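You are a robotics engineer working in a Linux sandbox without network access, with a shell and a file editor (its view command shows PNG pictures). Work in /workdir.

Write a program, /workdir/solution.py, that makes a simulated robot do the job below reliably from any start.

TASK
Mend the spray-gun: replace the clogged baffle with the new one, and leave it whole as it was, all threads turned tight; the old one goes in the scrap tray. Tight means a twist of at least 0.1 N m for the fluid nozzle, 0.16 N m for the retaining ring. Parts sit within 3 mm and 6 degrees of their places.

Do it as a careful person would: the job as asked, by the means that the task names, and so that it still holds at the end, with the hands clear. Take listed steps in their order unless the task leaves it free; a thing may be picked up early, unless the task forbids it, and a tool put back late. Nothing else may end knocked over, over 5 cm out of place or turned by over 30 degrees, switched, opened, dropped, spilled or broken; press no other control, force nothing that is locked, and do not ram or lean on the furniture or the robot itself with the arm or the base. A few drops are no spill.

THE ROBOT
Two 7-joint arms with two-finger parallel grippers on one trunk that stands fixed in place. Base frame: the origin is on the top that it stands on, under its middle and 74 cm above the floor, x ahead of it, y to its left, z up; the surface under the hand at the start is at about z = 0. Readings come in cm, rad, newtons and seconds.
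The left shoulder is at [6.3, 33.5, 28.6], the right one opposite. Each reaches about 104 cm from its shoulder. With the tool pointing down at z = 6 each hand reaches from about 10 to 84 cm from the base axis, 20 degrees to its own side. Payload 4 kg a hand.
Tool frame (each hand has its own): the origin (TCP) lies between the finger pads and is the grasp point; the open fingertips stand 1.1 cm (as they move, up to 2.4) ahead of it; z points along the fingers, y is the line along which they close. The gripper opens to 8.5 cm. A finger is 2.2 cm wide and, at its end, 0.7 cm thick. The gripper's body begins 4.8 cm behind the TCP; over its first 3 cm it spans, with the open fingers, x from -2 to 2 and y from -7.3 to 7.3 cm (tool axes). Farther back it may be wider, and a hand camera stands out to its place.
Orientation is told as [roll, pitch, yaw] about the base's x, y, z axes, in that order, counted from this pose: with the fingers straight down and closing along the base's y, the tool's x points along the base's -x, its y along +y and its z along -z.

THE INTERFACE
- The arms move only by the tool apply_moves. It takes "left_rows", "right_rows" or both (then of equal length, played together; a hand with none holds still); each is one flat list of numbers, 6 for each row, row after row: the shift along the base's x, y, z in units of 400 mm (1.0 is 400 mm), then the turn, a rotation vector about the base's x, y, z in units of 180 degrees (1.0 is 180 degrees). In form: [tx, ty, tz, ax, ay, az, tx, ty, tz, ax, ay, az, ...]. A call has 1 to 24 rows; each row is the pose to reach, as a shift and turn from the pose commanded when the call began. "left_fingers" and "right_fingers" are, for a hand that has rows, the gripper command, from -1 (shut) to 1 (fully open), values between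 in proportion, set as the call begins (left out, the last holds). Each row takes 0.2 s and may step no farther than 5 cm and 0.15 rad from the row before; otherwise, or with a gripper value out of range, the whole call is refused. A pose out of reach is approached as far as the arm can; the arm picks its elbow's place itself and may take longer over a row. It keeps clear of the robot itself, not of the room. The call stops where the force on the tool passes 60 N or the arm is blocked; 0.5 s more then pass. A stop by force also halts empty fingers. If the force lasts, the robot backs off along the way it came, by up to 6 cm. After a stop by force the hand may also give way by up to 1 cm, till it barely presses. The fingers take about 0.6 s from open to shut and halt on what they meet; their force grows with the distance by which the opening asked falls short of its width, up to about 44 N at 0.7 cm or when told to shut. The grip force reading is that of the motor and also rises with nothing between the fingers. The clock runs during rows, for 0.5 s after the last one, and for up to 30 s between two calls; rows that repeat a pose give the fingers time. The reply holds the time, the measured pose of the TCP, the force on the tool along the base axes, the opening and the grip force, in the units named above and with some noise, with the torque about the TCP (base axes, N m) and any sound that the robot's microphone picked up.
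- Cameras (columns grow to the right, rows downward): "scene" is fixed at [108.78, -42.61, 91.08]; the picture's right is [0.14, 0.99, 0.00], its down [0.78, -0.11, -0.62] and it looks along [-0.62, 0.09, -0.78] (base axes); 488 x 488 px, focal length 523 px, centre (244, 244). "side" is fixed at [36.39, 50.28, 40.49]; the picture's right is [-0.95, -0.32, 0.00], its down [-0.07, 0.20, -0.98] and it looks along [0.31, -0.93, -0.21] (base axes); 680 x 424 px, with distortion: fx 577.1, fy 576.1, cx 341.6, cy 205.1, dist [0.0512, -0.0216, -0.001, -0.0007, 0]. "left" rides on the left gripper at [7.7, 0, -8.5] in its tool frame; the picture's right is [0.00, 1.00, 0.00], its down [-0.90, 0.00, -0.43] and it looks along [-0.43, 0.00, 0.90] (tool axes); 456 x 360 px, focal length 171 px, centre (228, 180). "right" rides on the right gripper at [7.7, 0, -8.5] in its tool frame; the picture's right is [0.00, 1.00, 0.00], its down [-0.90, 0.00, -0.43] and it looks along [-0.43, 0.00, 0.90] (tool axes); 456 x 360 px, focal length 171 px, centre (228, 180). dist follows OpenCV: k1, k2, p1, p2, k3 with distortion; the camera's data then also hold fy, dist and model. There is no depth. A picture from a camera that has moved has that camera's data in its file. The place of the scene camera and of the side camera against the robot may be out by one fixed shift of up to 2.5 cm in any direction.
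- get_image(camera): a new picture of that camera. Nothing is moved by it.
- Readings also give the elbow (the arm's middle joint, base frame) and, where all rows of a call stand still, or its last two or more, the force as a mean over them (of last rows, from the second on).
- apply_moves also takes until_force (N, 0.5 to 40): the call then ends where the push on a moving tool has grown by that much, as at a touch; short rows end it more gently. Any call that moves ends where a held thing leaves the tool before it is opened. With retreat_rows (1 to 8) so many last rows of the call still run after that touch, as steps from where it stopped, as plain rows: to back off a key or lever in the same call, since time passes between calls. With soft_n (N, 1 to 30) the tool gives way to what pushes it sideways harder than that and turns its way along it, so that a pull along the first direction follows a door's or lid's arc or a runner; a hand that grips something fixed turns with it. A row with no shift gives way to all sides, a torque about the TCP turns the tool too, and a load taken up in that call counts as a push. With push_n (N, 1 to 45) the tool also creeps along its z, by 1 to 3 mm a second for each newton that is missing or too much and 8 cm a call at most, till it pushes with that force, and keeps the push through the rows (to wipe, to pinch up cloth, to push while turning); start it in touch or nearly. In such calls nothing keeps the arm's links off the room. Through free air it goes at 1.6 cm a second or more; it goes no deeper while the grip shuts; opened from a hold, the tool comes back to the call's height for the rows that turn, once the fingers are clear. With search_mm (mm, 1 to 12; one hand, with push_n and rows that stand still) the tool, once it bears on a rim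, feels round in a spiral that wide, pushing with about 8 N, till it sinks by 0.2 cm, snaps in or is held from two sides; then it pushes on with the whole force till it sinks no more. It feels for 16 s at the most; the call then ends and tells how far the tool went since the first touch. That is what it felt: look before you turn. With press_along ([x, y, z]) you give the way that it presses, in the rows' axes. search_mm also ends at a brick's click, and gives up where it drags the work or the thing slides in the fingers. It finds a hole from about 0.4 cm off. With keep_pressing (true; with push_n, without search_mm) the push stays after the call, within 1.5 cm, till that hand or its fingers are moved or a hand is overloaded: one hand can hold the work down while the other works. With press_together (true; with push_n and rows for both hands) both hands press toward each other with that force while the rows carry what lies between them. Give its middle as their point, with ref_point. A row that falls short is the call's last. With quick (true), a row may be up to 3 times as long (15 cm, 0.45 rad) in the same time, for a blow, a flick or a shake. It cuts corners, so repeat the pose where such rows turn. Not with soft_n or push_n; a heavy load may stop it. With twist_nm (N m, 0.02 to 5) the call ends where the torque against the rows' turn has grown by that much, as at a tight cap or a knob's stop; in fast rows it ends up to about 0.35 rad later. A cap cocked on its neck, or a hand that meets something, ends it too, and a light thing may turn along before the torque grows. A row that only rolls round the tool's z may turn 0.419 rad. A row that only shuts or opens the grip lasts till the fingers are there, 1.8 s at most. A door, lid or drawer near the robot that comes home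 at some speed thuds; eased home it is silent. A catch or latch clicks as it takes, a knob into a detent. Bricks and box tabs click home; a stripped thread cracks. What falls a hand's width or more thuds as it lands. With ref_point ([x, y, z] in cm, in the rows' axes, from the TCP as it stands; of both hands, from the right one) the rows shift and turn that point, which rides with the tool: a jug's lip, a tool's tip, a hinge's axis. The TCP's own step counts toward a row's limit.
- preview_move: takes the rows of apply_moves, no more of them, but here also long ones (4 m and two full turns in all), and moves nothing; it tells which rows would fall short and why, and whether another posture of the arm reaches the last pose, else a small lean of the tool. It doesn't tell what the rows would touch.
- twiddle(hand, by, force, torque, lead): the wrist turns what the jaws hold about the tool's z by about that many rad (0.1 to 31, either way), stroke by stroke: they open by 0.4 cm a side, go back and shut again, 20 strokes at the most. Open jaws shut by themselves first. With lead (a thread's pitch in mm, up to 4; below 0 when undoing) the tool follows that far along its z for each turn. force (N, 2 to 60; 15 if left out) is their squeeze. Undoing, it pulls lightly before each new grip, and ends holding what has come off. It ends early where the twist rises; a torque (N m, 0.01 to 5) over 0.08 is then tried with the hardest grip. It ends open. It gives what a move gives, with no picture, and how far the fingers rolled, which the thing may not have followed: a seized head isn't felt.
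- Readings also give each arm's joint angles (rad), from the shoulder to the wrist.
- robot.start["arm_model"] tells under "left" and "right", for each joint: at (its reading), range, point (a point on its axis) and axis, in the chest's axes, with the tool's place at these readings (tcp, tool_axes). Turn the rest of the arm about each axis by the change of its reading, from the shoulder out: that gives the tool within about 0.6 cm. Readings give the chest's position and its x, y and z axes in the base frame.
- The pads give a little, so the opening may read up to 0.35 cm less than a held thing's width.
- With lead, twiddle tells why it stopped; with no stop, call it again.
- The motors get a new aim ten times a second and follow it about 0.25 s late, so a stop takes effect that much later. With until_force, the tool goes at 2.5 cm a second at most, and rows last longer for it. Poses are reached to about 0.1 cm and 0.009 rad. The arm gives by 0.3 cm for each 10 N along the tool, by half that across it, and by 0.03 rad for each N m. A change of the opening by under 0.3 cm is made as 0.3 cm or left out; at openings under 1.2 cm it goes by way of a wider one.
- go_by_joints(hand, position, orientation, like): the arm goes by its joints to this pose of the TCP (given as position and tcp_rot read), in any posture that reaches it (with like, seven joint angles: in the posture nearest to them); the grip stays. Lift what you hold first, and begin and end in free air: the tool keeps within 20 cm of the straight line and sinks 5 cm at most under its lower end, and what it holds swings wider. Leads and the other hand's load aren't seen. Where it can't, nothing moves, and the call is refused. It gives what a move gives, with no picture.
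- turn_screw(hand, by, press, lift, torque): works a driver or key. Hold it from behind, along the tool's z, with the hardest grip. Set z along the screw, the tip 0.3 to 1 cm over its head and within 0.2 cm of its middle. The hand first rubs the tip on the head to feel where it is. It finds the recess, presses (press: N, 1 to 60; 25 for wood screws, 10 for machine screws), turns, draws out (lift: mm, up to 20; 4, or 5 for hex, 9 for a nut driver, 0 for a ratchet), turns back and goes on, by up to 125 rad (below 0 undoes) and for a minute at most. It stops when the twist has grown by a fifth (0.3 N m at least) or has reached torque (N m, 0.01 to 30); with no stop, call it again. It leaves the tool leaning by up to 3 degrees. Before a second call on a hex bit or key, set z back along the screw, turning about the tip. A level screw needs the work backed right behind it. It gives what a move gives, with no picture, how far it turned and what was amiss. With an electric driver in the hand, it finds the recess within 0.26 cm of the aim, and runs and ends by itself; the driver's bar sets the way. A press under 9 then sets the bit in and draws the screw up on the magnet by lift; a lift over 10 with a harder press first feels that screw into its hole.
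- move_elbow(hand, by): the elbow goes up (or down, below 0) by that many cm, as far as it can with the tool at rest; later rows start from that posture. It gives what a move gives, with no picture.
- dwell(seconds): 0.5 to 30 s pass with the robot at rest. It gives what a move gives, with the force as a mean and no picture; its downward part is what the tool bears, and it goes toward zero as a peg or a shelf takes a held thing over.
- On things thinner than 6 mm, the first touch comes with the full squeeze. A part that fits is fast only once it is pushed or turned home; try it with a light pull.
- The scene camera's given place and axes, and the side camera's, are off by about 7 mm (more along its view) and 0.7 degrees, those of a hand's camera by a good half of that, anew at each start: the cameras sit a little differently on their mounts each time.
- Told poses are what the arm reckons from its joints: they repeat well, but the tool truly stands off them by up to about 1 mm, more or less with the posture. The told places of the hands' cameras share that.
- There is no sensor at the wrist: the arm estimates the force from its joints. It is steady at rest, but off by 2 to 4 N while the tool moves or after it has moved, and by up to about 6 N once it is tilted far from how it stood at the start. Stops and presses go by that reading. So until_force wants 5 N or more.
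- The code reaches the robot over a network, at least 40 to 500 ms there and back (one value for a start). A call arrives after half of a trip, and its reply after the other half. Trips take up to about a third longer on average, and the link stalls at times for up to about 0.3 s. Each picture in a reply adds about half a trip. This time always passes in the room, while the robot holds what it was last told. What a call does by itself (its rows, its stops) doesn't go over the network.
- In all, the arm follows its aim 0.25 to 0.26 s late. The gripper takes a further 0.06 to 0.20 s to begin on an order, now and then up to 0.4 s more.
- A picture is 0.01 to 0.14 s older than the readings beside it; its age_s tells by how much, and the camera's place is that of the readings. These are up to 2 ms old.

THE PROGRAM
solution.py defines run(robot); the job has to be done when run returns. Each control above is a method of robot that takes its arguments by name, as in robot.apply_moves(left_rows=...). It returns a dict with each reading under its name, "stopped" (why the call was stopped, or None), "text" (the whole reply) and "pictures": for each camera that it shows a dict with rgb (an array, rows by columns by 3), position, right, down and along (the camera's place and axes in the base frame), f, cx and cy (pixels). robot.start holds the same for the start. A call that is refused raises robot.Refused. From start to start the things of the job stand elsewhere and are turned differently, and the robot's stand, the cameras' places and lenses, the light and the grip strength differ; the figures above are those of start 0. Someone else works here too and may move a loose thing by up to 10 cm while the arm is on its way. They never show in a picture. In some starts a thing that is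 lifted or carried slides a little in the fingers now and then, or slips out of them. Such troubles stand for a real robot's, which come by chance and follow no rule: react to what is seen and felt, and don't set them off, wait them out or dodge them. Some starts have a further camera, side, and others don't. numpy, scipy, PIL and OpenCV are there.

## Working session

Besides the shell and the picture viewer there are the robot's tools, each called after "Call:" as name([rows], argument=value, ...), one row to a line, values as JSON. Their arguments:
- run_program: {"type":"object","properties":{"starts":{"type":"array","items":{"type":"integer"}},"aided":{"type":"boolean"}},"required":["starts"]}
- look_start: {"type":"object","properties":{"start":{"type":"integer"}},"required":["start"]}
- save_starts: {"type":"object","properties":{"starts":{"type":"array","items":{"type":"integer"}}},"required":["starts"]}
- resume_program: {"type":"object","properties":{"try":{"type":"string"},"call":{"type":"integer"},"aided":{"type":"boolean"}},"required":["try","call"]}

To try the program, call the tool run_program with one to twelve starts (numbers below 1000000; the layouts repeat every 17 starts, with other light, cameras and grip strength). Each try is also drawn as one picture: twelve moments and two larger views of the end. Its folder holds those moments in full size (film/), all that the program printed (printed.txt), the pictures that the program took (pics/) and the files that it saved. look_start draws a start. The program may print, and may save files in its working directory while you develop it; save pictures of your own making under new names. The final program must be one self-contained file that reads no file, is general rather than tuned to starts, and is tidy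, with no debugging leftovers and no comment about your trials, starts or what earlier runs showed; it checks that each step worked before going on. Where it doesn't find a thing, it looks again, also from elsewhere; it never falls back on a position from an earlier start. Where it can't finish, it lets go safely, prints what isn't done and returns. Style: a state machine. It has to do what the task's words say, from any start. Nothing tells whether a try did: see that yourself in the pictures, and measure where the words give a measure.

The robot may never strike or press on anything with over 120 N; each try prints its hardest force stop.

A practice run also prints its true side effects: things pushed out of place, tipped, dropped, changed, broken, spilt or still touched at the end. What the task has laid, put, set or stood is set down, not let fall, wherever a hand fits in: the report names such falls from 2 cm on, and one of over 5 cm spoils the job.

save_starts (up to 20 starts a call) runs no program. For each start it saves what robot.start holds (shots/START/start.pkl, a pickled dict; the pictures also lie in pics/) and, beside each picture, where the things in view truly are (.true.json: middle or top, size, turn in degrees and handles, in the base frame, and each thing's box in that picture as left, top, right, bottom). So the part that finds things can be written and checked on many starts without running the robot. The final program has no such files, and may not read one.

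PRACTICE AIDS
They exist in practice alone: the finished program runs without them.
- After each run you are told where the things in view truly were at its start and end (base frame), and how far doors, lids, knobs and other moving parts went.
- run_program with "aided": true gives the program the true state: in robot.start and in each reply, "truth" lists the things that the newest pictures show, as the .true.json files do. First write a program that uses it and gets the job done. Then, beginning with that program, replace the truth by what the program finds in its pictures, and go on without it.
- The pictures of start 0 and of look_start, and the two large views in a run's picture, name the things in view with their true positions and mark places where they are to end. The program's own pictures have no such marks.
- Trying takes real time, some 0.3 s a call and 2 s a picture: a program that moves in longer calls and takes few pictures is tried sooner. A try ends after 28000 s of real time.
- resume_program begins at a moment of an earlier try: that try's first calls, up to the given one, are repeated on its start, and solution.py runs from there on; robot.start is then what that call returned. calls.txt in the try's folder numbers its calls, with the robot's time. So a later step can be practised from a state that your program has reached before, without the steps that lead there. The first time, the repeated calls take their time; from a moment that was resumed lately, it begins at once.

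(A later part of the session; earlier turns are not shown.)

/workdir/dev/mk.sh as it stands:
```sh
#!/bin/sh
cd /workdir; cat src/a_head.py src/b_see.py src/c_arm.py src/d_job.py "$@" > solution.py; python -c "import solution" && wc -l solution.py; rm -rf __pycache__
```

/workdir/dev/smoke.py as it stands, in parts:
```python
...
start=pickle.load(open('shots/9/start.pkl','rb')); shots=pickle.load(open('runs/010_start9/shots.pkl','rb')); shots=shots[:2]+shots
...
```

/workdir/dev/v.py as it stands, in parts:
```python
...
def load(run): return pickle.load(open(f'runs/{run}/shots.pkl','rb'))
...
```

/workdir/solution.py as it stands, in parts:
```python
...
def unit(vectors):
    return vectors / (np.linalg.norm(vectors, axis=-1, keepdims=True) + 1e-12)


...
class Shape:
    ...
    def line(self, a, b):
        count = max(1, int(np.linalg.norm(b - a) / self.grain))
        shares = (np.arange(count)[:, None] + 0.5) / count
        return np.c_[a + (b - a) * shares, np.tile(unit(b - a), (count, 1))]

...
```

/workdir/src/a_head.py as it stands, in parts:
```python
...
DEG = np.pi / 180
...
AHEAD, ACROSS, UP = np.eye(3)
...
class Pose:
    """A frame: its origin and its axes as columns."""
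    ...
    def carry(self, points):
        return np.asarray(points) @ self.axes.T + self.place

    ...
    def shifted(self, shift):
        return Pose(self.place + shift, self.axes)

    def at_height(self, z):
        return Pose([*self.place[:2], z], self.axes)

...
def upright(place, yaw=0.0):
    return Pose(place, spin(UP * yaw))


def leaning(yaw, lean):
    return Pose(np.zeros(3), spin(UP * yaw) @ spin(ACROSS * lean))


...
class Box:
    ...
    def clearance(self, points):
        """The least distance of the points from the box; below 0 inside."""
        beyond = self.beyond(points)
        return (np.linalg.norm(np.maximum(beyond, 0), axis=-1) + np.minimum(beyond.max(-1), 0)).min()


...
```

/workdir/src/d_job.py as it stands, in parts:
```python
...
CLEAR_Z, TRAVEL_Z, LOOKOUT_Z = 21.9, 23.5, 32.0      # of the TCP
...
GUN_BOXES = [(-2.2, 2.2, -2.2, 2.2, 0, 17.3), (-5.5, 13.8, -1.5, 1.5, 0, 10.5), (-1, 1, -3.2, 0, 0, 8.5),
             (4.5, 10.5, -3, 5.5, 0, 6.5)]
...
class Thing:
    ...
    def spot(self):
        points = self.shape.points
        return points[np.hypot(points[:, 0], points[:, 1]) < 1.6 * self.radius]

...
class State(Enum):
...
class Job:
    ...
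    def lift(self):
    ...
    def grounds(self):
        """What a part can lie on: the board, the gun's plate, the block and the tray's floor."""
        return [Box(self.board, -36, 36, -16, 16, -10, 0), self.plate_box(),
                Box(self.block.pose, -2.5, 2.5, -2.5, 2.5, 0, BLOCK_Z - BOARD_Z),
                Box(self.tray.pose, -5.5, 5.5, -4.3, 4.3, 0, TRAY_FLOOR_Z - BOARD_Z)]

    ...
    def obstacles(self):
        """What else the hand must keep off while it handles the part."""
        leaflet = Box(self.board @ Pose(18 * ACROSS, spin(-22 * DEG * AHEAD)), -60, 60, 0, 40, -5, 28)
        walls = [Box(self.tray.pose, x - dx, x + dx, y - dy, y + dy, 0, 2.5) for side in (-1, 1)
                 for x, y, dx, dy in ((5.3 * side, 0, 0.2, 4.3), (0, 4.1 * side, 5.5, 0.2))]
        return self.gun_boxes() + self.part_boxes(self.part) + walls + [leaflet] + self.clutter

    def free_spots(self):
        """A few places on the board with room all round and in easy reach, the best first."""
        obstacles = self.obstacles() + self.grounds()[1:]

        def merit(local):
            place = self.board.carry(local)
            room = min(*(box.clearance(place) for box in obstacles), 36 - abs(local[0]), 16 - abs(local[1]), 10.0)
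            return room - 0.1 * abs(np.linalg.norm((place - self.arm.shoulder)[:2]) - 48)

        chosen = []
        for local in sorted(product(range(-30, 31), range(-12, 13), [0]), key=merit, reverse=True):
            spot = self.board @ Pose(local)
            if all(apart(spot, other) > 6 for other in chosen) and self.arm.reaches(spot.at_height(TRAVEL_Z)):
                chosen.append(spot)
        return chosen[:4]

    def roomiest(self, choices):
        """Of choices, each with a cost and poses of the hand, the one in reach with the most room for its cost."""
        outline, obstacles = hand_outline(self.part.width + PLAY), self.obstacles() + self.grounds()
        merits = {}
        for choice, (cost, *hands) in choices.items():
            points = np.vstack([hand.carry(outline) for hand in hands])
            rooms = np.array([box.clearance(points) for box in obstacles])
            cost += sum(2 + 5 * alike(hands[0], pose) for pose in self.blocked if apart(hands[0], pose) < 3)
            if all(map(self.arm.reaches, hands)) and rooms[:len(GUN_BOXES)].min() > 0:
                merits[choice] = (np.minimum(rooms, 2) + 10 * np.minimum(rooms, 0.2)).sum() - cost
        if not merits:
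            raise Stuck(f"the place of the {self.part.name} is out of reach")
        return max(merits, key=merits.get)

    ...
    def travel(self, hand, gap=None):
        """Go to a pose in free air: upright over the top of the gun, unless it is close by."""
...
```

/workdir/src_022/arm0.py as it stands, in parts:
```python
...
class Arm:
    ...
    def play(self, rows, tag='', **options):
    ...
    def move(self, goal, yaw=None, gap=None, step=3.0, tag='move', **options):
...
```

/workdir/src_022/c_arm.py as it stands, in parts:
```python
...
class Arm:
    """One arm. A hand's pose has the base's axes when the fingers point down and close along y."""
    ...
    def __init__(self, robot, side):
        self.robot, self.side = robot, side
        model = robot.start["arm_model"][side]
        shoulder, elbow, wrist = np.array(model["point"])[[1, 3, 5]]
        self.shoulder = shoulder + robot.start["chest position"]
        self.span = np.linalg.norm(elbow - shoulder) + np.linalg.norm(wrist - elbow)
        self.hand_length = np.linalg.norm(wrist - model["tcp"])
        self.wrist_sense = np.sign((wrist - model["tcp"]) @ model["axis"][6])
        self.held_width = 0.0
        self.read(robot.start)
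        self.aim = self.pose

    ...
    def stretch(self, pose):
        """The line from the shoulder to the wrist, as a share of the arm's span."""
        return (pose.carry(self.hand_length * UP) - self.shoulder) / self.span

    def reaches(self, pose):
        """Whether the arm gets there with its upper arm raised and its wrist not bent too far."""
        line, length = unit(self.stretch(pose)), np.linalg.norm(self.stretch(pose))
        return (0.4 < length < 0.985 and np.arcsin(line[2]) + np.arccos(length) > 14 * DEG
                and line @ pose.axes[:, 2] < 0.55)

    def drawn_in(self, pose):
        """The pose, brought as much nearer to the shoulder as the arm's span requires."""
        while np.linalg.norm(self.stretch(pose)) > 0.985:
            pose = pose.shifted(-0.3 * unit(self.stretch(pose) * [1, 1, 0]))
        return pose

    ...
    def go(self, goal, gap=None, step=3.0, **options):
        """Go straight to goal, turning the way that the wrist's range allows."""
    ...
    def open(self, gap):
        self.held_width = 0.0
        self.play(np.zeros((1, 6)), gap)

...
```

```bash
cd /workdir && sed -n 255,296p runs/026_start68/log.txt | cut -c1-260; ls runs/026_start68; head -c 1500 runs/026_start68/calls.txt
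```

```text
155 [seek/travel/move] t=385.3 d=[-0.01 -1.21  0.11] 89 p=[53.99, -37.51, 32.04] e=[  0.3   0.1 130.4] F=[0.7, -0.3, 0.2] Mz=-0.07 gap=8.48 sw=-6 q7=-0.693
156 pic 35 right
157 [seek/travel/move] t=388.8 d=[ 0.27  0.35 -0.1 ] 90 p=[54.23, -37.12, 31.92] e=[   0.1    0.1 -139.4] F=[-0.4, -0.4, 0.0] Mz=-0.06 gap=8.48 sw=3 q7=0.764
158 pic 36 right
159 [seek/travel/move] t=392.2 d=[-0.25  0.24  0.07] 91 p=[53.98, -36.81, 32.03] e=[  0.   -0.1 -48.8] F=[0.5, 0.3, -0.3] Mz=-0.16 gap=8.48 sw=13 q7=2.22
160 pic 37 right
   GUN True [ 54.1  -37.08   1.2 ] 134.7 2.12
   NOTICE scrap tray True (array([ 70.31, -51.59,   2.45]), array([0., 0., 1.])) true [70.3, -51.6, 2.5] yaw 164.0 tilt 0 2s
      CANDS 2.10@[ 70.3 -51.6   2.4]/0 1.19@[ 68.8 -52.4   2.4]/0 0.55@[ 87.5 -31.2   2.4]/0 0.54@[ 86.2 -32.2   2.4]/0
   NOTICE fluid nozzle True (array([41.52, -6.2 ,  2.06]), array([-1.  ,  0.04,  0.  ])) true [41.4, -6.6, 2.0] yaw -90.0 tilt 90 7s
      CANDS 0.75@[41.5 -6.2  2.1]/90 0.72@[ 40.2 -27.8   3.3]/0 0.41@[ 54.4 -36.8  15.8]/0 0.41@[40.8 -6.1  2.1]/90
== EXAMINE fluid nozzle
161 [examine/travel/move] t=409.3 d=[-9.9  30.65 -8.52] -131 p=[44.08, -6.19, 23.47] e=[ -0.1  -0.1 179.7] F=[0.3, -0.1, 0.5] Mz=-0.05 gap=3.33 sw=3 q7=-0.641
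162 [examine/travel/descend] t=415.7 d=[  0.    -0.01 -14.38] 0 p=[44.11, -6.2, 9.11] e=[ -0.2 -20.  179.9] F=[0.2, -0.6, 0.3] Mz=-0.1 gap=3.33 sw=6 q7=-0.48
163 pic 38 right
   NOTICE fluid nozzle True (array([41.48, -6.55,  2.04]), array([-1.  ,  0.01,  0.  ])) true [41.4, -6.6, 2.0] yaw -90.0 tilt 90 1s
      CANDS 1.15@[41.5 -6.6  2. ]/90 0.92@[40.9 -6.5  2.1]/90 0.73@[41.2 -6.9  2.1]/90 0.68@[42.3 -6.5  3.3]/0
== GRIP fluid nozzle
164 [grip/travel/move] t=418.6 d=[0. 0. 4.] 0 p=[44.1, -6.28, 13.18] e=[ -0.2 -19.8 179.9] F=[-0.2, -0.2, -0.4] Mz=-0.2 gap=3.33 sw=6 q7=-0.49
165 [grip/travel/move] t=420.0 d=[-0.    0.02 10.37] -0 p=[44.05, -6.23, 23.53] e=[ -0.1  -0.1 179.6] F=[0.9, -0.4, -0.7] Mz=-0.1 gap=3.33 sw=3 q7=-0.642
166 [grip/travel/move] t=421.0 d=[-4.06 -0.32 -0.01] -0 p=[40.03, -6.57, 23.42] e=[ -0.1  -0.1 179.1] F=[1.2, 0.0, -0.5] Mz=-0.09 gap=3.33 sw=3 q7=-0.7
167 [grip/travel/descend] t=428.4 d=[ -0.     0.01 -15.03] 0 p=[40.04, -6.49, 8.49] e=[  0.3  42.  179.2] F=[-0.8, 0.9, 0.6] Mz=-0.06 gap=3.33 sw=-41 q7=-1.576
168 elbow sw=-8 [40.05, -6.51, 8.47] 433.2 
169 pic 39 right
   SIGHT fluid nozzle True score 0.68 [41.27 -6.82  2.05] yaw -178.8 tilt 90 tint [ 0.35  0.11 -0.   -0.04  0.18] true [41.4, -6.6, 2.0] yaw -90.0 tilt 90
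170 [grip/travel/descend] t=434.3 d=[-0.22 -0.33 -0.14] 2 p=[39.77, -6.81, 8.31] e=[   0.3   42.  -178.5] F=[-0.4, -0.5, 0.0] Mz=-0.05 gap=3.33 sw=-7 q7=0.098
171 [grip/descend] t=436.7 d=[ 0.01 -0.01 -4.5 ] -0 p=[39.83, -6.86, 3.77] e=[   0.4   42.  -178.5] F=[-0.2, 0.2, 0.2] Mz=-0.06 gap=3.33 sw=-5 q7=-0.115
172 pic 40 right
   SIGHT fluid nozzle True score 0.87 [41.24 -6.54  2.06] yaw 178.7 tilt 90 tint [ 0.36  0.12 -0.01 -0.04  0.04] true [41.4, -6.6, 2.0] yaw -90.0 tilt 90
173 [grip] t=438.0 d=[-0.03  0.35  0.15] -2 p=[39.82, -6.47, 3.94] e=[ -0.3  41.8 178.6] F=[0.0, -0.7, -0.1] Mz=-0.04 gap=3.33 sw=-5 q7=-0.079
174 [grip/close] t=439.0 d=[0. 0. 0.] 0 p=[39.84, -6.49, 3.92] e=[ -0.3  41.8 178.7] F=[-0.4, -0.7, -0.2] Mz=-0.1 gap=1.92 sw=-5 q7=-0.079
175 [grip/close] t=440.2 d=[0. 0. 0.] 0 p=[39.84, -6.49, 3.92] e=[ -0.3  41.8 178.7] F=[0.0, -0.6, 0.0] Mz=-0.1 gap=1.92 sw=-5 q7=-0.079
== LIFT fluid nozzle
176 [lift] t=441.8 d=[0.   0.   1.97] 0 p=[39.75, -6.5, 5.91] e=[ -0.3  41.8 178.7] F=[-0.7, -1.1, -0.9] Mz=-0.02 gap=1.92 sw=-6 q7=0.009
      H fluid nozzle [ 0.04 -0.02 -2.52] tilt 90 yaw 91 -90.0 at [41.4, -6.5] [2.8, 5.3]
== PARK fluid nozzle
177 [park/travel/move] t=443.5 d=[0. 0. 4.] 0 p=[39.75, -6.48, 9.93] e=[ -0.3  41.7 178.7] F=[0.6, 0.5, -0.2] Mz=-0.18 gap=1.92 sw=-8 q7=0.253
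      H fluid nozzle [ 0.05 -0.   -2.54] tilt 90 yaw 91 -90.0 at [41.4, -6.5] [6.8, 9.3]
178 [park/travel/move] t=446.7 d=[ 0.01 -0.01 13.58] 0 p=[39.81, -6.54, 23.52] e=[ -0.1   0.4 178.8] F=[-0.5, -0.1, 0.0] Mz=-0.02 gap=1.92 sw=12 q7=2.269
      H fluid nozzle [ 0.03  0.07 -2.52] tilt 49 yaw 111 -70.0 at [39.8, -6.6] [18.7, 23.3]
179 [park/travel/move] t=450.4 d=[ 1.17  1.69 -0.01] 106 p=[40.82, -4.94, 23.42] e=[ -0.1   0.1 -82.8] F=[1.1, 0.1, 0.6] Mz=-0.13 gap=1.92 sw=105 q7=3.058 right hand out of reach, approached as far as the arm can: row 15 (row 15: joint 6, 7 at i
      H fluid nozzle [ 0.06 -0.02 -2.52] tilt 48 yaw 111 28.0 at [40.8, -5.0] [18.6, 23.3]
calls.txt
film
film.png
log.txt
pics
printed.txt
shots.pkl
solution.py
1 0.1 s get_image
2 0.3 s get_image
3 0.6 s get_image
4 12.0 s apply_moves
5 14.6 s apply_moves
6 14.7 s get_image
7 20.5 s apply_moves
8 20.6 s get_image
9 24.0 s apply_moves
10 26.4 s move_elbow
11 26.6 s get_image
12 30.0 s apply_moves
13 30.1 s get_image
14 31.8 s apply_moves
15 31.9 s get_image
16 35.5 s apply_moves
17 35.6 s get_image
18 39.0 s apply_moves
19 39.2 s get_image
20 42.6 s apply_moves
21 44.5 s move_elbow
22 44.6 s get_image
23 45.8 s apply_moves
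24 46.0 s get_image
25 47.2 s apply_moves
26 79.0 s apply_moves
27 79.1 s get_image
28 81.7 s apply_moves
29 81.8 s get_image
30 83.8 s apply_moves
31 88.5 s apply_moves
32 89.7 s apply_moves
33 94.5 s apply_moves
34 96.2 s apply_moves
35 101.1 s apply_moves
36 102.3 s apply_moves
37 107.2 s apply_moves
38 108.9 s apply_moves
39 113.7 s apply_moves
40 114.7 s apply_moves
41 119.6 s apply_moves
42 121.3 s apply_moves
43 125.8 s apply_moves
44 128.6 s apply_moves
45 131.4 s apply_moves
46 132.9 s apply_moves
47 135.6 s move_elbow
48 138.2 s apply_moves
49 141.9 s apply_moves
50 142.0 s get_image
51 147.2 s apply_moves
52 149.2 s apply_moves
53 150.2 s apply_moves
54 150.3 s get_image
55 152.7 s apply_moves
56 155.1 s apply_moves
57 155.2 s get_image
58 157.9 s apply_moves
59 158.0 s get_image
60 159.5 s apply_moves
61 161.7 s apply_moves
62 163.2 s apply_moves
63 165.2 s apply_moves
64 168.8 s apply_moves
65 168.9 s get_image
66 174.1 s apply_moves
67 176.2 s apply_moves
68 177.2 s apply_moves
69 177.3 s get_image
70
```

```bash
cd /workdir && cat > dev/k1.py <<'EOF'


def run(robot):
    np.set_printoptions(suppress=True,precision=1,linewidth=200)
    arm=Arm(robot,'right')
    last={}
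    rd=arm.read
    def read(r):
        rd(r); last['r']=r
    arm.read=read; last['r']=robot.start
    def show(t=''):
        r=last['r']; print(t,arm.pose.place,round(arm.pose.yaw/DEG),(np.array(r['right_joint angles'])/DEG).round(),np.array(r['right_elbow']),'R' if 'out of reach' in r['text'] else '')
    print(arm.shoulder,arm.span,arm.hand_length,robot.start['chest position'],robot.start['chest axes'])
    show()
    arm.go(arm.aim.shifted(6*UP)); show()
    a=arm.aim
    for i in range(1,7):
        arm.go(Pose(a.place,leaning(a.yaw,(42-7*i)*DEG).axes).at_height(a.z+(23.5-a.z)*i/6)); show(i)
EOF
dev/mk.sh dev/k1.py
```

```text
1379 solution.py
```

Call:
resume_program(try="026_start68", call=175, aided=true)

```text
start 68: the program ran to its end; ended at 448 s after 7 calls; force stops 0; side effects: gun nozzle is still touched; picture: runs/027_start68/film.png
truly, at the start (base frame, cm): new baffle middle [66.9, -32.8, 1.7], turned -32.0 degrees; air cap middle [54.1, -37.1, 16.8], turned 135.0 degrees; retaining ring middle [54.1, -37.1, 14.7], turned 135.0 degrees; gun scrap top [70.3, -51.6, 1.6], turned 164.0 degrees; clamped spray gun middle [51.2, -34.2, 7.7], turned 135.0 degrees; leaflet middle [41.7, -63.9, 13.3], turned 135.0 degrees
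truly, at the end (base frame, cm): new baffle middle [66.9, -32.8, 1.7], turned -32.0 degrees; air cap middle [53.4, -18.7, 2.9], turned 135.0 degrees; fluid nozzle middle [39.8, -6.5, 21.0], turned -70.0 degrees; retaining ring middle [44.9, -14.4, 2.5], turned 124.0 degrees; clogged baffle middle [54.1, -37.1, 14.7], turned 135.0 degrees; gun scrap top [70.3, -51.6, 1.6], turned 164.0 degrees; clamped spray gun middle [51.2, -34.2, 7.7], turned 135.0 degrees; spray gun work board middle [55.5, -33.6, 1.3], turned 135.0 degrees
[  5.8 -33.5  28.6] 73.5293798611687 30.95004038769578 [-0.02, 0.01, 28.58] [[1.0, 0.0, 0.0], [0.0, 1.0, 0.0], [0.0, 0.0, 1.0]]
 [39.8 -6.5  3.9] 179 [ 71.  45.  10. 135. -61. -36.  -5.] [16.4 -5.1 58.3] 
 [39.7 -6.5  9.9] 179 [ 76.  34.  16. 135. -76. -29.  14.] [ 12.3 -10.3  63.4] 
1 [39.8 -6.6 12.2] 179 [  74.   27.   19.  131. -102.  -22.   47.] [ 11.8 -14.7  66. ] 
2 [39.8 -6.4 14.5] 179 [  59.   21.    6.  125. -129.  -27.   80.] [ 14.3 -20.   67.7] 
3 [39.8 -6.5 16.7] 179 [  43.   19.   -8.  118. -144.  -35.  101.] [ 16.3 -24.1  68.4] 
4 [39.9 -6.5 18.9] 179 [  31.   19.  -18.  110. -156.  -44.  115.] [ 17.9 -26.4  68.4] 
5 [39.8 -6.5 21.2] 179 [  23.   21.  -25.  103. -163.  -55.  123.] [ 19.7 -27.9  68. ] 
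6 [39.8 -6.5 23.5] 179 [  19.   23.  -27.   94. -169.  -66.  130.] [ 21.5 -28.3  67.4]
```

```bash
cd /workdir && cp -r src src_026 && python - <<'EOF'
import re
p='src/c_arm.py'; s=open(p).read()
s=s.replace('''        self.span = np.linalg.norm(elbow - shoulder) + np.linalg.norm(wrist - elbow)
''','''        self.links = np.linalg.norm([elbow - shoulder, wrist - elbow], axis=1)
''')
s=s.replace('''- self.shoulder) / self.span
''','''- self.shoulder) / self.links.sum()
''')
a=s.index('    def reaches(self, pose):'); b=s.index('    def drawn_in(')
s=s[:a]+'''    def ease(self, pose):
        """The angle by which the arm, with its elbow on top, stays off its nearest limit; below 0 out of reach.

        The elbow may be neither straight nor folded, the upper arm has to be
        raised, and the wrist has to be bent inwards but not too far.
        """
        line, (upper, lower) = self.stretch(pose), self.links / self.links.sum()
        bend = np.arccos(np.clip((line @ line - upper ** 2 - lower ** 2) / (2 * upper * lower), -1, 1))
        rise = np.arcsin(unit(line)[2]) + np.arctan2(lower * np.sin(bend), upper + lower * np.cos(bend))
        forearm = leaning(np.arctan2(line[1], line[0]), bend - rise)
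        backwards, _, inwards = np.arcsin(np.clip(pose.axes[:, 2] @ forearm.axes, -1, 1))
        return min(bend - 20 * DEG, 136 * DEG - bend, rise - 12 * DEG, inwards - 15 * DEG, 22 * DEG - backwards)

'''+s[b:]
open(p,'w').write(s)
p='src/d_job.py'; s=open(p).read()
s=s.replace("self.arm.reaches(spot.at_height(TRAVEL_Z)):","self.arm.ease(spot.at_height(TRAVEL_Z)) > 0:")
s=s.replace('''            if all(map(self.arm.reaches, hands)) and rooms[:len(GUN_BOXES)].min() > 0:
                merits[choice] = (np.minimum(rooms, 2) + 10 * np.minimum(rooms, 0.2)).sum() - cost
''','''            ease = min(map(self.arm.ease, hands))
            if ease > 0 and rooms[:len(GUN_BOXES)].min() > 0:
                merits[choice] = (np.minimum(rooms, 2) + 10 * np.minimum(rooms, 0.2)).sum() + min(15 * ease, 3) - cost
''')
open(p,'w').write(s)
EOF
grep -n "reaches\|\.span\b" src/[abcd]_*.py dev/wrap.py dev/smoke.py dev/drop.py; dev/mk.sh; python - <<'EOF'
import pickle,numpy as np,sys
sys.dont_write_bytecode=True
from solution import *
class R: start=pickle.load(open('shots/0/start.pkl','rb'))
a=Arm(R,'right')
print('68:',a.ease(leaning(179*DEG,42*DEG).shifted([39.8,-6.5,3.9]))/DEG)
for d in (25,32,40,48,56,64,70,76):
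    print(d,'up',round(a.ease(Pose(a.shoulder*[1,1,0]+[d,0,4]))/DEG), 'travel',round(a.ease(Pose(a.shoulder*[1,1,0]+[d,0,23.5]))/DEG))
    for l in (20,42,56):
        print('   ',l,[round(a.ease(leaning(y*DEG,l*DEG).shifted(a.shoulder*[1,1,0]+[d,0,4]))/DEG) for y in range(0,181,15)])
EOF
```

```text
1369 solution.py
68: -31.26332952692136
25 up -6 travel 12
    20 [12, 12, 10, 8, 5, 1, -3, -8, -17, -28, -39, -49, -53]
    42 [28, 28, 28, 24, 19, 13, 6, -2, -12, -30, -56, -56, -44]
    56 [18, 18, 19, 20, 21, 22, 13, 4, -5, -18, -39, -60, -97]
32 up 4 travel 22
    20 [26, 25, 23, 21, 17, 13, 8, 0, -9, -18, -27, -33, -36]
    42 [23, 23, 24, 26, 28, 25, 16, 4, -11, -29, -53, -80, -80]
    56 [13, 13, 14, 16, 18, 20, 22, 10, -5, -23, -44, -48, -61]
40 up 14 travel 35
    20 [31, 31, 32, 33, 30, 23, 16, 8, -1, -9, -16, -21, -23]
    42 [16, 16, 17, 20, 22, 25, 21, 7, -8, -25, -46, -68, -81]
    56 [3, 4, 7, 10, 13, 16, 19, 10, -7, -26, -49, -73, -81]
48 up 23 travel 44
    20 [24, 24, 25, 26, 28, 30, 24, 16, 8, 0, -6, -11, -13]
    42 [5, 5, 8, 11, 15, 19, 23, 11, -4, -20, -38, -54, -61]
    56 [-28, -24, -10, -1, 5, 10, 15, 10, -6, -26, -49, -75, -98]
56 up 28 travel 36
    20 [13, 14, 15, 17, 20, 22, 25, 25, 17, 9, 3, -1, -2]
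    42 [-20, -20, -20, -4, 5, 11, 17, 16, 2, -14, -29, -42, -47]
    56 [-29, -28, -24, -20, -10, 1, 9, 12, -4, -23, -45, -66, -79]
64 up 18 travel 21
    20 [-20, -20, -17, 2, 7, 12, 16, 19, 23, 19, 13, 10, 8]
    42 [-20, -20, -20, -20, -20, -4, 7, 14, 8, -7, -21, -31, -35]
    56 [-29, -28, -24, -20, -20, -20, -1, 8, -1, -19, -38, -56, -64]
70 up 8 travel -20
    20 [-20, -20, -20, -20, -20, -20, 5, 11, 15, 18, 21, 18, 17]
    42 [-20, -20, -20, -20, -20, -20, -7, 6, 14, 0, -13, -23, -27]
    56 [-30, -28, -24, -20, -20, -20, -20, 0, 3, -14, -32, -48, -54]
76 up -20 travel -20
    20 [-20, -20, -20, -20, -20, -20, -20, -20, 3, 9, 12, 14, 15]
    42 [-20, -20, -20, -20, -20, -20, -20, -14, 6, 7, -5, -14, -18]
    56 [-30, -28, -24, -20, -20, -20, -20, -20, 2, -9, -26, -39, -45]
```

```bash
cd /workdir && cat dev/c1.py dev/c2.py; cat > dev/cyc2.py <<'EOF'


# ---- development only: lets one part fall again and again so that the recovery can be practised
def prepare(job,spy):
    rng=np.random.default_rng(int(np.asarray(spy.start['pictures']['scene']['rgb'],np.int64).sum()))
    job.plan=job.plan[:3]+[(job.nozzle,State.REST)]*3
    job.inspect=lambda:State.DONE
    ns=job.next_step; lift=job.lift; armed=[False]
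    def nxt():
        job.visits.clear(); job.blocked.clear(); armed[0]=len(job.plan)<=3; return ns()
    def w():
        part,arm=job.part,job.arm
        if not armed[0]: return lift()
        armed[0]=False; spy.p('   DROP',part.name)
        lift()
        while True:
            p=job.board.carry([rng.uniform(-28,28),rng.uniform(-12,12),0])
            if min(b.clearance(p) for b in job.obstacles()+job.grounds()[1:])>6 and arm.ease(Pose(p).at_height(TRAVEL_Z))>0 and arm.ease(Pose(p).at_height(9))>0: break
        job.travel(upright(p,arm.aim.yaw).at_height(10)); arm.move(arm.aim@leaning(0,rng.choice([-12,12])*DEG))
        arm.play(np.zeros((2,6)),6.0); arm.move(arm.aim.at_height(22)); arm.play(np.zeros((1,6)),0.0)
    job.lift=w; job.next_step=nxt
EOF
python dev/smoke.py | tail -3; dev/mk.sh dev/wrap.py dev/cyc2.py
```

```text
CASES=[(k,'side') for k in('ring','cap','new','new','ring')]+[('nozzle','board'),('old','gun')]+[(k,'home') for k in('cap','nozzle','ring')]; COUNT=3
CASES=[('cap','gun'),('cap','high')]; COUNT=2
Done: the new baffle is in, both threads are tight and the old baffle is in the tray.
1499 solution.py
```

Call:
run_program(starts=[65,68,69,70,71,72,73,74], aided=true)

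```text
start 65: the program ran to its end; ended at 1180 s after 420 calls; force stops 0; side effects: none; picture: runs/028_start65/film.png
truly, at the start (base frame, cm): new baffle middle [78.2, -51.2, 1.7], turned 108.0 degrees; air cap middle [57.6, -40.6, 16.8], turned 135.0 degrees; retaining ring middle [57.6, -40.6, 14.7], turned 135.0 degrees; gun scrap top [67.3, -54.7, 1.6], turned -130.0 degrees; leaflet middle [37.2, -58.7, 13.3], turned 131.0 degrees; clamped spray gun middle [54.7, -37.7, 7.7], turned 135.0 degrees
truly, at the end (base frame, cm): new baffle middle [78.2, -51.2, 1.7], turned 108.0 degrees; air cap middle [56.9, -22.4, 2.9], turned 135.0 degrees; fluid nozzle middle [43.2, -31.1, 3.3], turned -105.0 degrees; retaining ring middle [48.4, -18.1, 2.5], turned 126.0 degrees; clogged baffle middle [57.7, -40.6, 14.7], turned 135.0 degrees; gun scrap top [67.3, -54.7, 1.6], turned -130.0 degrees; clamped spray gun middle [54.8, -37.7, 7.7], turned 135.0 degrees; spray gun work board middle [59.1, -37.1, 1.3], turned 135.0 degrees; leaflet middle [37.2, -58.7, 13.3], turned 131.0 degrees; scrap tray middle [67.3, -54.7, 2.5], turned -130.0 degrees
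Done: the new baffle is in, both threads are tight and the old baffle is in the tray.
fin0 sur4 | uns32 par47 | par63 | uns80 res103 | sea126 exa137 par149 sea156 exa167 par179 sea187 exa199 res208 | sea229 exa240 par251 sea259 exa271 res281 | sea302 exa314 sea323 exa335 par349 sea357 exa369 par381 sea389 exa401 res410 | real 1886
{'new baffl': ([78.2, -51.2, 1.7], 108.0, 0), 'fluid noz': ([43.2, -31.1, 3.3], -105.0, 0), 'clogged b': ([57.7, -40.6, 14.7], 135.0, 0)}

start 68: the program ran to its end; ended at 1087 s after 438 calls; force stops 0; side effects: none; picture: runs/028_start68/film.png
truly, at the start (base frame, cm): new baffle middle [66.9, -32.8, 1.7], turned -32.0 degrees; air cap middle [54.1, -37.1, 16.8], turned 135.0 degrees; retaining ring middle [54.1, -37.1, 14.7], turned 135.0 degrees; gun scrap top [70.3, -51.6, 1.6], turned 164.0 degrees; clamped spray gun middle [51.2, -34.2, 7.7], turned 135.0 degrees; leaflet middle [41.7, -63.9, 13.3], turned 135.0 degrees
truly, at the end (base frame, cm): new baffle middle [66.9, -32.8, 1.7], turned -32.0 degrees; air cap middle [53.5, -18.7, 2.9], turned 136.0 degrees; fluid nozzle middle [39.7, -27.6, 3.3], turned -90.0 degrees; retaining ring middle [44.9, -14.4, 2.5], turned 124.0 degrees; clogged baffle middle [54.1, -37.1, 14.7], turned 135.0 degrees; gun scrap top [70.3, -51.6, 1.6], turned 164.0 degrees; clamped spray gun middle [51.2, -34.2, 7.7], turned 135.0 degrees; spray gun work board middle [55.5, -33.6, 1.3], turned 135.0 degrees; leaflet middle [41.7, -63.9, 13.3], turned 135.0 degrees; scrap tray middle [70.3, -51.6, 2.5], turned 164.0 degrees
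Done: the new baffle is in, both threads are tight and the old baffle is in the tray.
fin0 sur4 | uns30 par45 | par61 | uns76 res99 | sea121 exa130 par141 sea150 exa161 par178 par183 sea191 exa204 res216 | sea237 exa246 par260 sea268 exa280 par291 sea299 exa311 res320 | sea341 exa351 par366 sea374 exa387 par399 sea408 exa419 res428 | real 1792
{'new baffl': ([66.9, -32.8, 1.7], -32.0, 0), 'fluid noz': ([39.7, -27.6, 3.3], -90.0, 0), 'clogged b': ([54.1, -37.1, 14.7], 135.0, 0)}

start 69: the program ran to its end; ended at 1136 s after 472 calls; force stops 0; side effects: none; picture: runs/028_start69/film.png
truly, at the start (base frame, cm): new baffle middle [71.4, -38.5, 1.7], turned 161.0 degrees; air cap middle [54.1, -37.1, 16.8], turned 135.0 degrees; retaining ring middle [54.1, -37.1, 14.7], turned 135.0 degrees; gun scrap top [63.8, -50.5, 1.6], turned 133.0 degrees; leaflet middle [33.7, -51.0, 13.3], turned 134.0 degrees; clamped spray gun middle [51.2, -34.2, 7.7], turned 135.0 degrees; spray gun work board middle [55.5, -33.6, 1.3], turned 135.0 degrees; scrap tray middle [63.8, -50.5, 2.5], turned 133.0 degrees
truly, at the end (base frame, cm): new baffle middle [71.4, -38.5, 1.7], turned 161.0 degrees; air cap middle [53.4, -18.7, 2.9], turned 137.0 degrees; fluid nozzle middle [39.7, -27.6, 3.3], turned 90.0 degrees; retaining ring middle [44.8, -14.4, 2.5], turned 124.0 degrees; clogged baffle middle [54.1, -37.1, 14.7], turned 135.0 degrees; gun scrap top [63.8, -50.5, 1.6], turned 133.0 degrees; clamped spray gun middle [51.2, -34.2, 7.7], turned 135.0 degrees; spray gun work board middle [55.5, -33.6, 1.3], turned 135.0 degrees; leaflet middle [33.7, -51.0, 13.3], turned 134.0 degrees; scrap tray middle [63.8, -50.5, 2.5], turned 133.0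 degrees
Done: the new baffle is in, both threads are tight and the old baffle is in the tray.
fin0 sur4 | uns30 par45 | par61 | uns78 res101 | sea123 exa133 par144 sea152 exa164 par176 sea184 exa195 res204 | sea225 exa236 par246 sea253 exa263 sea267 exa278 par293 sea301 exa313 par325 sea333 exa345 res354 | sea375 exa386 par396 sea403 exa413 par429 sea438 exa451 res462 | real 1898
{'new baffl': ([71.4, -38.5, 1.7], 161.0, 0), 'fluid noz': ([39.7, -27.6, 3.3], 90.0, 0), 'clogged b': ([54.1, -37.1, 14.7], 135.0, 0)}

start 70: the program ran to its end; ended at 991 s after 418 calls; force stops 0; side effects: none; picture: runs/028_start70/film.png
truly, at the start (base frame, cm): new baffle middle [66.0, -33.9, 1.7], turned 16.0 degrees; air cap middle [54.1, -37.1, 16.8], turned 135.0 degrees; retaining ring middle [54.1, -37.1, 14.7], turned 135.0 degrees; gun scrap top [67.9, -57.3, 1.6], turned 135.0 degrees; leaflet middle [39.3, -61.3, 13.3], turned 140.0 degrees; clamped spray gun middle [51.2, -34.2, 7.7], turned 135.0 degrees
truly, at the end (base frame, cm): new baffle middle [66.1, -33.9, 1.7], turned 16.0 degrees; air cap middle [72.7, -43.5, 2.9], turned 137.0 degrees; fluid nozzle middle [39.7, -27.5, 3.3], turned -164.0 degrees; retaining ring middle [44.9, -14.8, 2.5], turned 125.0 degrees; clogged baffle middle [54.2, -37.1, 14.7], turned 135.0 degrees; gun scrap top [67.9, -57.3, 1.6], turned 135.0 degrees; clamped spray gun middle [51.2, -34.2, 7.7], turned 135.0 degrees; spray gun work board middle [55.5, -33.6, 1.3], turned 135.0 degrees; leaflet middle [39.3, -61.3, 13.3], turned 140.0 degrees; scrap tray middle [67.9, -57.3, 2.5], turned 135.0 degrees
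Done: the new baffle is in, both threads are tight and the old baffle is in the tray.
fin0 sur4 | uns30 par45 | par61 | uns78 res101 | sea123 exa132 par142 sea149 exa160 par171 sea180 exa192 res202 | sea224 exa235 par246 sea254 exa266 par277 sea288 exa299 res308 | sea329 exa338 par348 sea356 exa367 par378 sea387 exa399 res408 | real 1707
{'new baffl': ([66.1, -33.9, 1.7], 16.0, 0), 'fluid noz': ([39.7, -27.5, 3.3], -164.0, 0), 'clogged b': ([54.2, -37.1, 14.7], 135.0, 0)}

start 71: the program ran to its end; ended at 1102 s after 390 calls; force stops 0; side effects: none; picture: runs/028_start71/film.png
truly, at the start (base frame, cm): new baffle middle [72.6, -37.0, 1.7], turned -102.0 degrees; air cap middle [54.1, -37.1, 16.8], turned 135.0 degrees; retaining ring middle [54.1, -37.1, 14.7], turned 135.0 degrees; gun scrap top [72.4, -53.1, 1.6], turned 67.0 degrees; leaflet middle [32.8, -53.9, 13.3], turned 136.0 degrees; clamped spray gun middle [51.2, -34.2, 7.7], turned 135.0 degrees
truly, at the end (base frame, cm): new baffle middle [72.6, -37.0, 1.7], turned -102.0 degrees; air cap middle [60.5, -49.8, 2.9], turned 150.0 degrees; fluid nozzle middle [39.7, -27.6, 3.3], turned 90.0 degrees; retaining ring middle [45.0, -14.5, 2.5], turned 123.0 degrees; clogged baffle middle [54.1, -37.0, 14.7], turned 135.0 degrees; gun scrap top [72.4, -53.1, 1.6], turned 67.0 degrees; clamped spray gun middle [51.2, -34.2, 7.7], turned 135.0 degrees; spray gun work board middle [55.5, -33.6, 1.3], turned 135.0 degrees; leaflet middle [32.8, -53.9, 13.3], turned 136.0 degrees; scrap tray middle [72.4, -53.1, 2.5], turned 67.0 degrees
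Done: the new baffle is in, both threads are tight and the old baffle is in the tray.
fin0 sur4 | uns31 par46 | par62 | uns78 res101 | sea123 exa132 par142 sea150 exa162 par174 sea183 exa195 res206 | sea228 exa238 par252 sea259 exa269 par280 sea289 exa301 res310 | sea331 exa340 par351 sea359 exa371 res380 | real 1765
{'new baffl': ([72.6, -37.0, 1.7], -102.0, 0), 'fluid noz': ([39.7, -27.6, 3.3], 90.0, 0), 'clogged b': ([54.1, -37.0, 14.7], 135.0, 0)}

start 72: the program ran to its end; ended at 730 s after 284 calls; force stops 0; side effects: none; picture: runs/028_start72/film.png
truly, at the start (base frame, cm): new baffle middle [64.4, -45.4, 1.7], turned -156.0 degrees; air cap middle [54.1, -37.1, 16.8], turned 135.0 degrees; retaining ring middle [54.1, -37.1, 14.7], turned 135.0 degrees; gun scrap top [74.1, -51.0, 1.6], turned -143.0 degrees; leaflet middle [36.7, -55.7, 13.3], turned 132.0 degrees
truly, at the end (base frame, cm): new baffle middle [64.4, -45.4, 1.7], turned -156.0 degrees; air cap middle [70.4, -37.3, 2.9], turned 142.0 degrees; fluid nozzle middle [67.0, -58.8, 2.0], turned 153.0 degrees; retaining ring middle [45.0, -14.5, 2.5], turned 124.0 degrees; clogged baffle middle [54.2, -37.1, 14.7], turned 135.0 degrees; gun scrap top [74.2, -51.0, 1.6], turned -143.0 degrees; clamped spray gun middle [51.3, -34.2, 7.7], turned 135.0 degrees; spray gun work board middle [55.5, -33.6, 1.3], turned 135.0 degrees
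Not done: the arm is blocked. Left to do or to check: rest the fluid nozzle.
fin0 sur4 | uns31 par46 | par63 | uns79 res102 | sea124 exa135 par145 sea152 exa165 par176 sea185 exa197 res208 | sea229 exa239 res248 | par269 real 1284
{'new baffl': ([64.4, -45.4, 1.7], -156.0, 0), 'fluid noz': ([67.0, -58.8, 2.0], 153.0, 90), 'clogged b': ([54.2, -37.1, 14.7], 135.0, 0)}

start 73: the program ran to its end; ended at 934 s after 381 calls; force stops 0; side effects: none; picture: runs/028_start73/film.png
truly, at the start (base frame, cm): new baffle middle [76.7, -46.5, 1.7], turned -14.0 degrees; air cap middle [57.6, -40.6, 16.8], turned 135.0 degrees; retaining ring middle [57.6, -40.6, 14.7], turned 135.0 degrees; gun scrap top [67.2, -52.4, 1.6], turned 58.0 degrees
truly, at the end (base frame, cm): new baffle middle [76.7, -46.5, 1.7], turned -14.0 degrees; air cap middle [57.1, -22.2, 2.9], turned 134.0 degrees; fluid nozzle middle [43.2, -31.1, 3.3], turned 91.0 degrees; retaining ring middle [48.6, -17.9, 2.5], turned 127.0 degrees; clogged baffle middle [57.7, -40.6, 14.7], turned 135.0 degrees; gun scrap top [67.2, -52.4, 1.6], turned 58.0 degrees; clamped spray gun middle [54.8, -37.7, 7.7], turned 135.0 degrees; spray gun work board middle [59.1, -37.1, 1.3], turned 135.0 degrees; scrap tray middle [67.2, -52.4, 2.5], turned 58.0 degrees; leaflet middle [41.0, -66.8, 13.3], turned 144.0 degrees
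Done: the new baffle is in, both threads are tight and the old baffle is in the tray.
fin0 sur4 | uns31 par46 | par62 | uns78 res101 | sea123 exa133 par148 sea156 exa168 par186 sea194 exa208 res219 | sea240 exa250 res259 | sea280 exa290 par300 sea308 exa320 par337 sea345 exa360 res371 | real 1553
{'new baffl': ([76.7, -46.5, 1.7], -14.0, 0), 'fluid noz': ([43.2, -31.1, 3.3], 91.0, 0), 'clogged b': ([57.7, -40.6, 14.7], 135.0, 0)}

start 74: the program ran to its end; ended at 988 s after 363 calls; force stops 0; side effects: none; picture: runs/028_start74/film.png
truly, at the start (base frame, cm): new baffle middle [64.8, -44.5, 1.7], turned 109.0 degrees; air cap middle [54.1, -37.1, 16.8], turned 135.0 degrees; retaining ring middle [54.1, -37.1, 14.7], turned 135.0 degrees; gun scrap top [75.0, -51.1, 1.6], turned -57.0 degrees; leaflet middle [34.6, -54.1, 13.3], turned 130.0 degrees
truly, at the end (base frame, cm): new baffle middle [64.9, -44.5, 1.7], turned 109.0 degrees; air cap middle [53.5, -18.9, 2.9], turned 135.0 degrees; fluid nozzle middle [39.7, -27.6, 3.3], turned -150.0 degrees; retaining ring middle [45.0, -14.6, 2.5], turned 124.0 degrees; clogged baffle middle [54.2, -37.1, 14.7], turned 135.0 degrees; gun scrap top [75.0, -51.1, 1.6], turned -57.0 degrees; clamped spray gun middle [51.2, -34.2, 7.7], turned 135.0 degrees; spray gun work board middle [55.5, -33.6, 1.3], turned 135.0 degrees; leaflet middle [34.6, -54.1, 13.3], turned 130.0 degrees; scrap tray middle [75.0, -51.1, 2.5], turned -57.0 degrees
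Done: the new baffle is in, both threads are tight and the old baffle is in the tray.
fin0 sur4 | uns32 par47 | par63 | uns79 res102 | sea125 exa136 par147 sea154 exa165 par179 sea187 exa198 res207 | sea229 exa238 par253 sea262 exa273 par285 sea293 exa304 res314 | sea335 exa344 res353 | real 1596
{'new baffl': ([64.9, -44.5, 1.7], 109.0, 0), 'fluid noz': ([39.7, -27.6, 3.3], -150.0, 0), 'clogged b': ([54.2, -37.1, 14.7], 135.0, 0)}
```

```bash
cd /workdir; awk '/^[0-9]+ /{n=$1} n>=260 && n<=284' runs/028_start72/log.txt | cut -c1-330 | grep -v "^      H"
```

```text
260 pic 63 right
   SIGHT fluid nozzle True score 1.55 [ 39.71 -27.55   3.29] yaw -105.8 tilt 0 tint [ 0.45  0.16 -0.03  0.02  0.34] true [39.8, -27.6, 3.3] yaw -165.0 tilt 0
261 [grip/close] t=671.6 d=[0. 0. 0.] 0 p=[39.75, -27.54, 5.72] e=[  0.1   0.  163.7] F=[-0.7, -0.3, 2.2] Mz=0.18 gap=1.68 sw=1 q7=-0.44
   DROP fluid nozzle
== LIFT fluid nozzle
262 [lift] t=673.5 d=[0.   0.   2.02] 0 p=[39.73, -27.56, 7.76] e=[  0.1   0.  163.7] F=[-0.9, -1.0, 1.4] Mz=-0.06 gap=1.68 sw=1 q7=-0.438
263 [travel/move] t=675.5 d=[ 0.    0.   15.77] -0 p=[39.67, -27.56, 23.51] e=[  0.1   0.  163.7] F=[0.0, -1.1, 1.0] Mz=-0.09 gap=1.68 sw=1 q7=-0.442
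264 [travel/move] t=679.2 d=[ 25.19 -31.91  -0.  ] -0 p=[64.91, -59.5, 23.47] e=[ -0.2  -0.1 163.7] F=[-1.2, 0.1, 1.4] Mz=0.02 gap=1.68 sw=-3 q7=0.183
265 [travel/descend] t=685.3 d=[ -0.     0.01 -13.49] -0 p=[64.92, -59.49, 10.0] e=[ -0.2   0.  163.7] F=[-0.9, -1.3, 0.7] Mz=0.09 gap=1.68 sw=-3 q7=0.199
266 [move] t=686.7 d=[0. 0. 0.] 0 p=[64.89, -59.46, 10.02] e=[ -0.1 -12.2 163.8] F=[-0.2, -0.5, 1.2] Mz=0.05 gap=1.68 sw=-2 q7=0.161
267 [<module>] t=688.2 d=[0. 0. 0.] 0 p=[64.9, -59.48, 10.01] e=[ -0.1 -12.2 163.7] F=[0.0, -0.7, 1.1] Mz=0.0 gap=6.01 sw=-2 q7=0.161
268 [move] t=692.2 d=[ 0.    0.   11.99] -0 p=[64.73, -59.41, 18.97] e=[  0.1 -11.6 163.4] F=[-1.0, -0.6, 1.3] Mz=-0.13 gap=6.01 sw=25 q7=0.143 right hand out of reach, approached as far as the arm can: row 4 (row 4: joint 4, 6 at its
269 [move] t=693.6 d=[ 0.17 -0.06  3.03] 0 p=[64.64, -59.38, 19.6] e=[  0.1 -11.4 163.4] F=[-0.9, 0.0, 2.1] Mz=-0.02 gap=6.01 sw=34 q7=0.14 right hand out of reach, approached as far as the arm can: row 2 (row 2: joint 4, 6 at its
== PARK fluid nozzle
270 [park/travel/move] t=695.7 d=[-1.92  0.85  4.  ] -0 p=[62.63, -58.45, 23.67] e=[  0.  -11.6 163.4] F=[0.0, -0.5, 1.3] Mz=0.02 gap=6.01 sw=-42 q7=0.271
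271 [park/travel/move] t=696.9 d=[ 1.95 -0.87 -0.12] -0 p=[64.55, -59.36, 23.54] e=[ -0.1  -0.5 163.4] F=[0.3, 0.4, 2.0] Mz=0.04 gap=6.01 sw=-43 q7=0.415
272 elbow sw=-21 [64.55, -59.38, 23.5] 698.8 
273 [park/travel/move] t=702.6 d=[-11.17  40.67  -0.01] 61 p=[53.39, -18.66, 23.55] e=[  -0.2    0.1 -135.1] F=[-0.3, -0.8, 2.1] Mz=-0.04 gap=6.01 sw=-6 q7=0.593
274 [park/travel/descend] t=705.7 d=[ 0.02 -0.01 -5.79] -0 p=[53.45, -18.72, 17.7] e=[  -0.1    0.  -135.1] F=[0.1, 0.5, 0.8] Mz=0.12 gap=6.01 sw=-6 q7=0.604
275 pic 64 right
   HOLD mid [ 0.03  0.   -2.44] lean -0 yaw 90.5 score 0.05
276 [park/set_down/descend] t=711.3 d=[ -0.     0.01 -10.79] -0 p=[53.42, -18.71, 6.92] e=[  -0.1    0.  -135.1] F=[-1.5, 0.2, 1.1] Mz=0.04 gap=6.01 sw=-5 q7=0.627
277 [park/set_down/touch] t=713.8 d=[ 0.01  0.   -2.  ] -0 p=[53.44, -18.71, 4.92] e=[  -0.1    0.  -135.1] F=[-0.1, 0.3, 1.9] Mz=-0.01 gap=6.01 sw=-5 q7=0.632
278 [park/set_down/let_go/open] t=715.1 d=[0. 0. 0.] 0 p=[53.44, -18.71, 4.93] e=[  -0.1    0.  -135.6] F=[-0.6, 0.6, 1.8] Mz=0.01 gap=3.28 sw=-5 q7=0.625
279 pic 65 right
   SIGHT fluid nozzle False score 0.24 [ 52.6  -18.5    3.28] yaw 8.3 tilt 0 tint [0.01 0.   0.01 0.01 0.08] true [67.0, -58.8, 2.0] yaw 153.0 tilt 90
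280 [give_up/open] t=716.6 d=[0. 0. 0.] 0 p=[53.44, -18.71, 4.93] e=[  -0.1    0.  -135.6] F=[-0.5, 0.5, 2.0] Mz=0.02 gap=3.28 sw=-5 q7=0.625
281 [give_up] t=722.7 d=[ 0.    0.   13.54] -0 p=[53.45, -18.71, 18.53] e=[  -0.1    0.  -135.6] F=[-0.3, -0.2, 0.8] Mz=0.02 gap=3.28 sw=-5 q7=0.59
282 [give_up] t=728.9 d=[ 0.    0.   13.54] -0 p=[53.48, -18.71, 31.99] e=[   0.     0.1 -135.6] F=[-1.5, -0.1, 0.7] Mz=-0.08 gap=3.28 sw=-6 q7=0.572
283 pic 66 right
284 pic 67 scene
```

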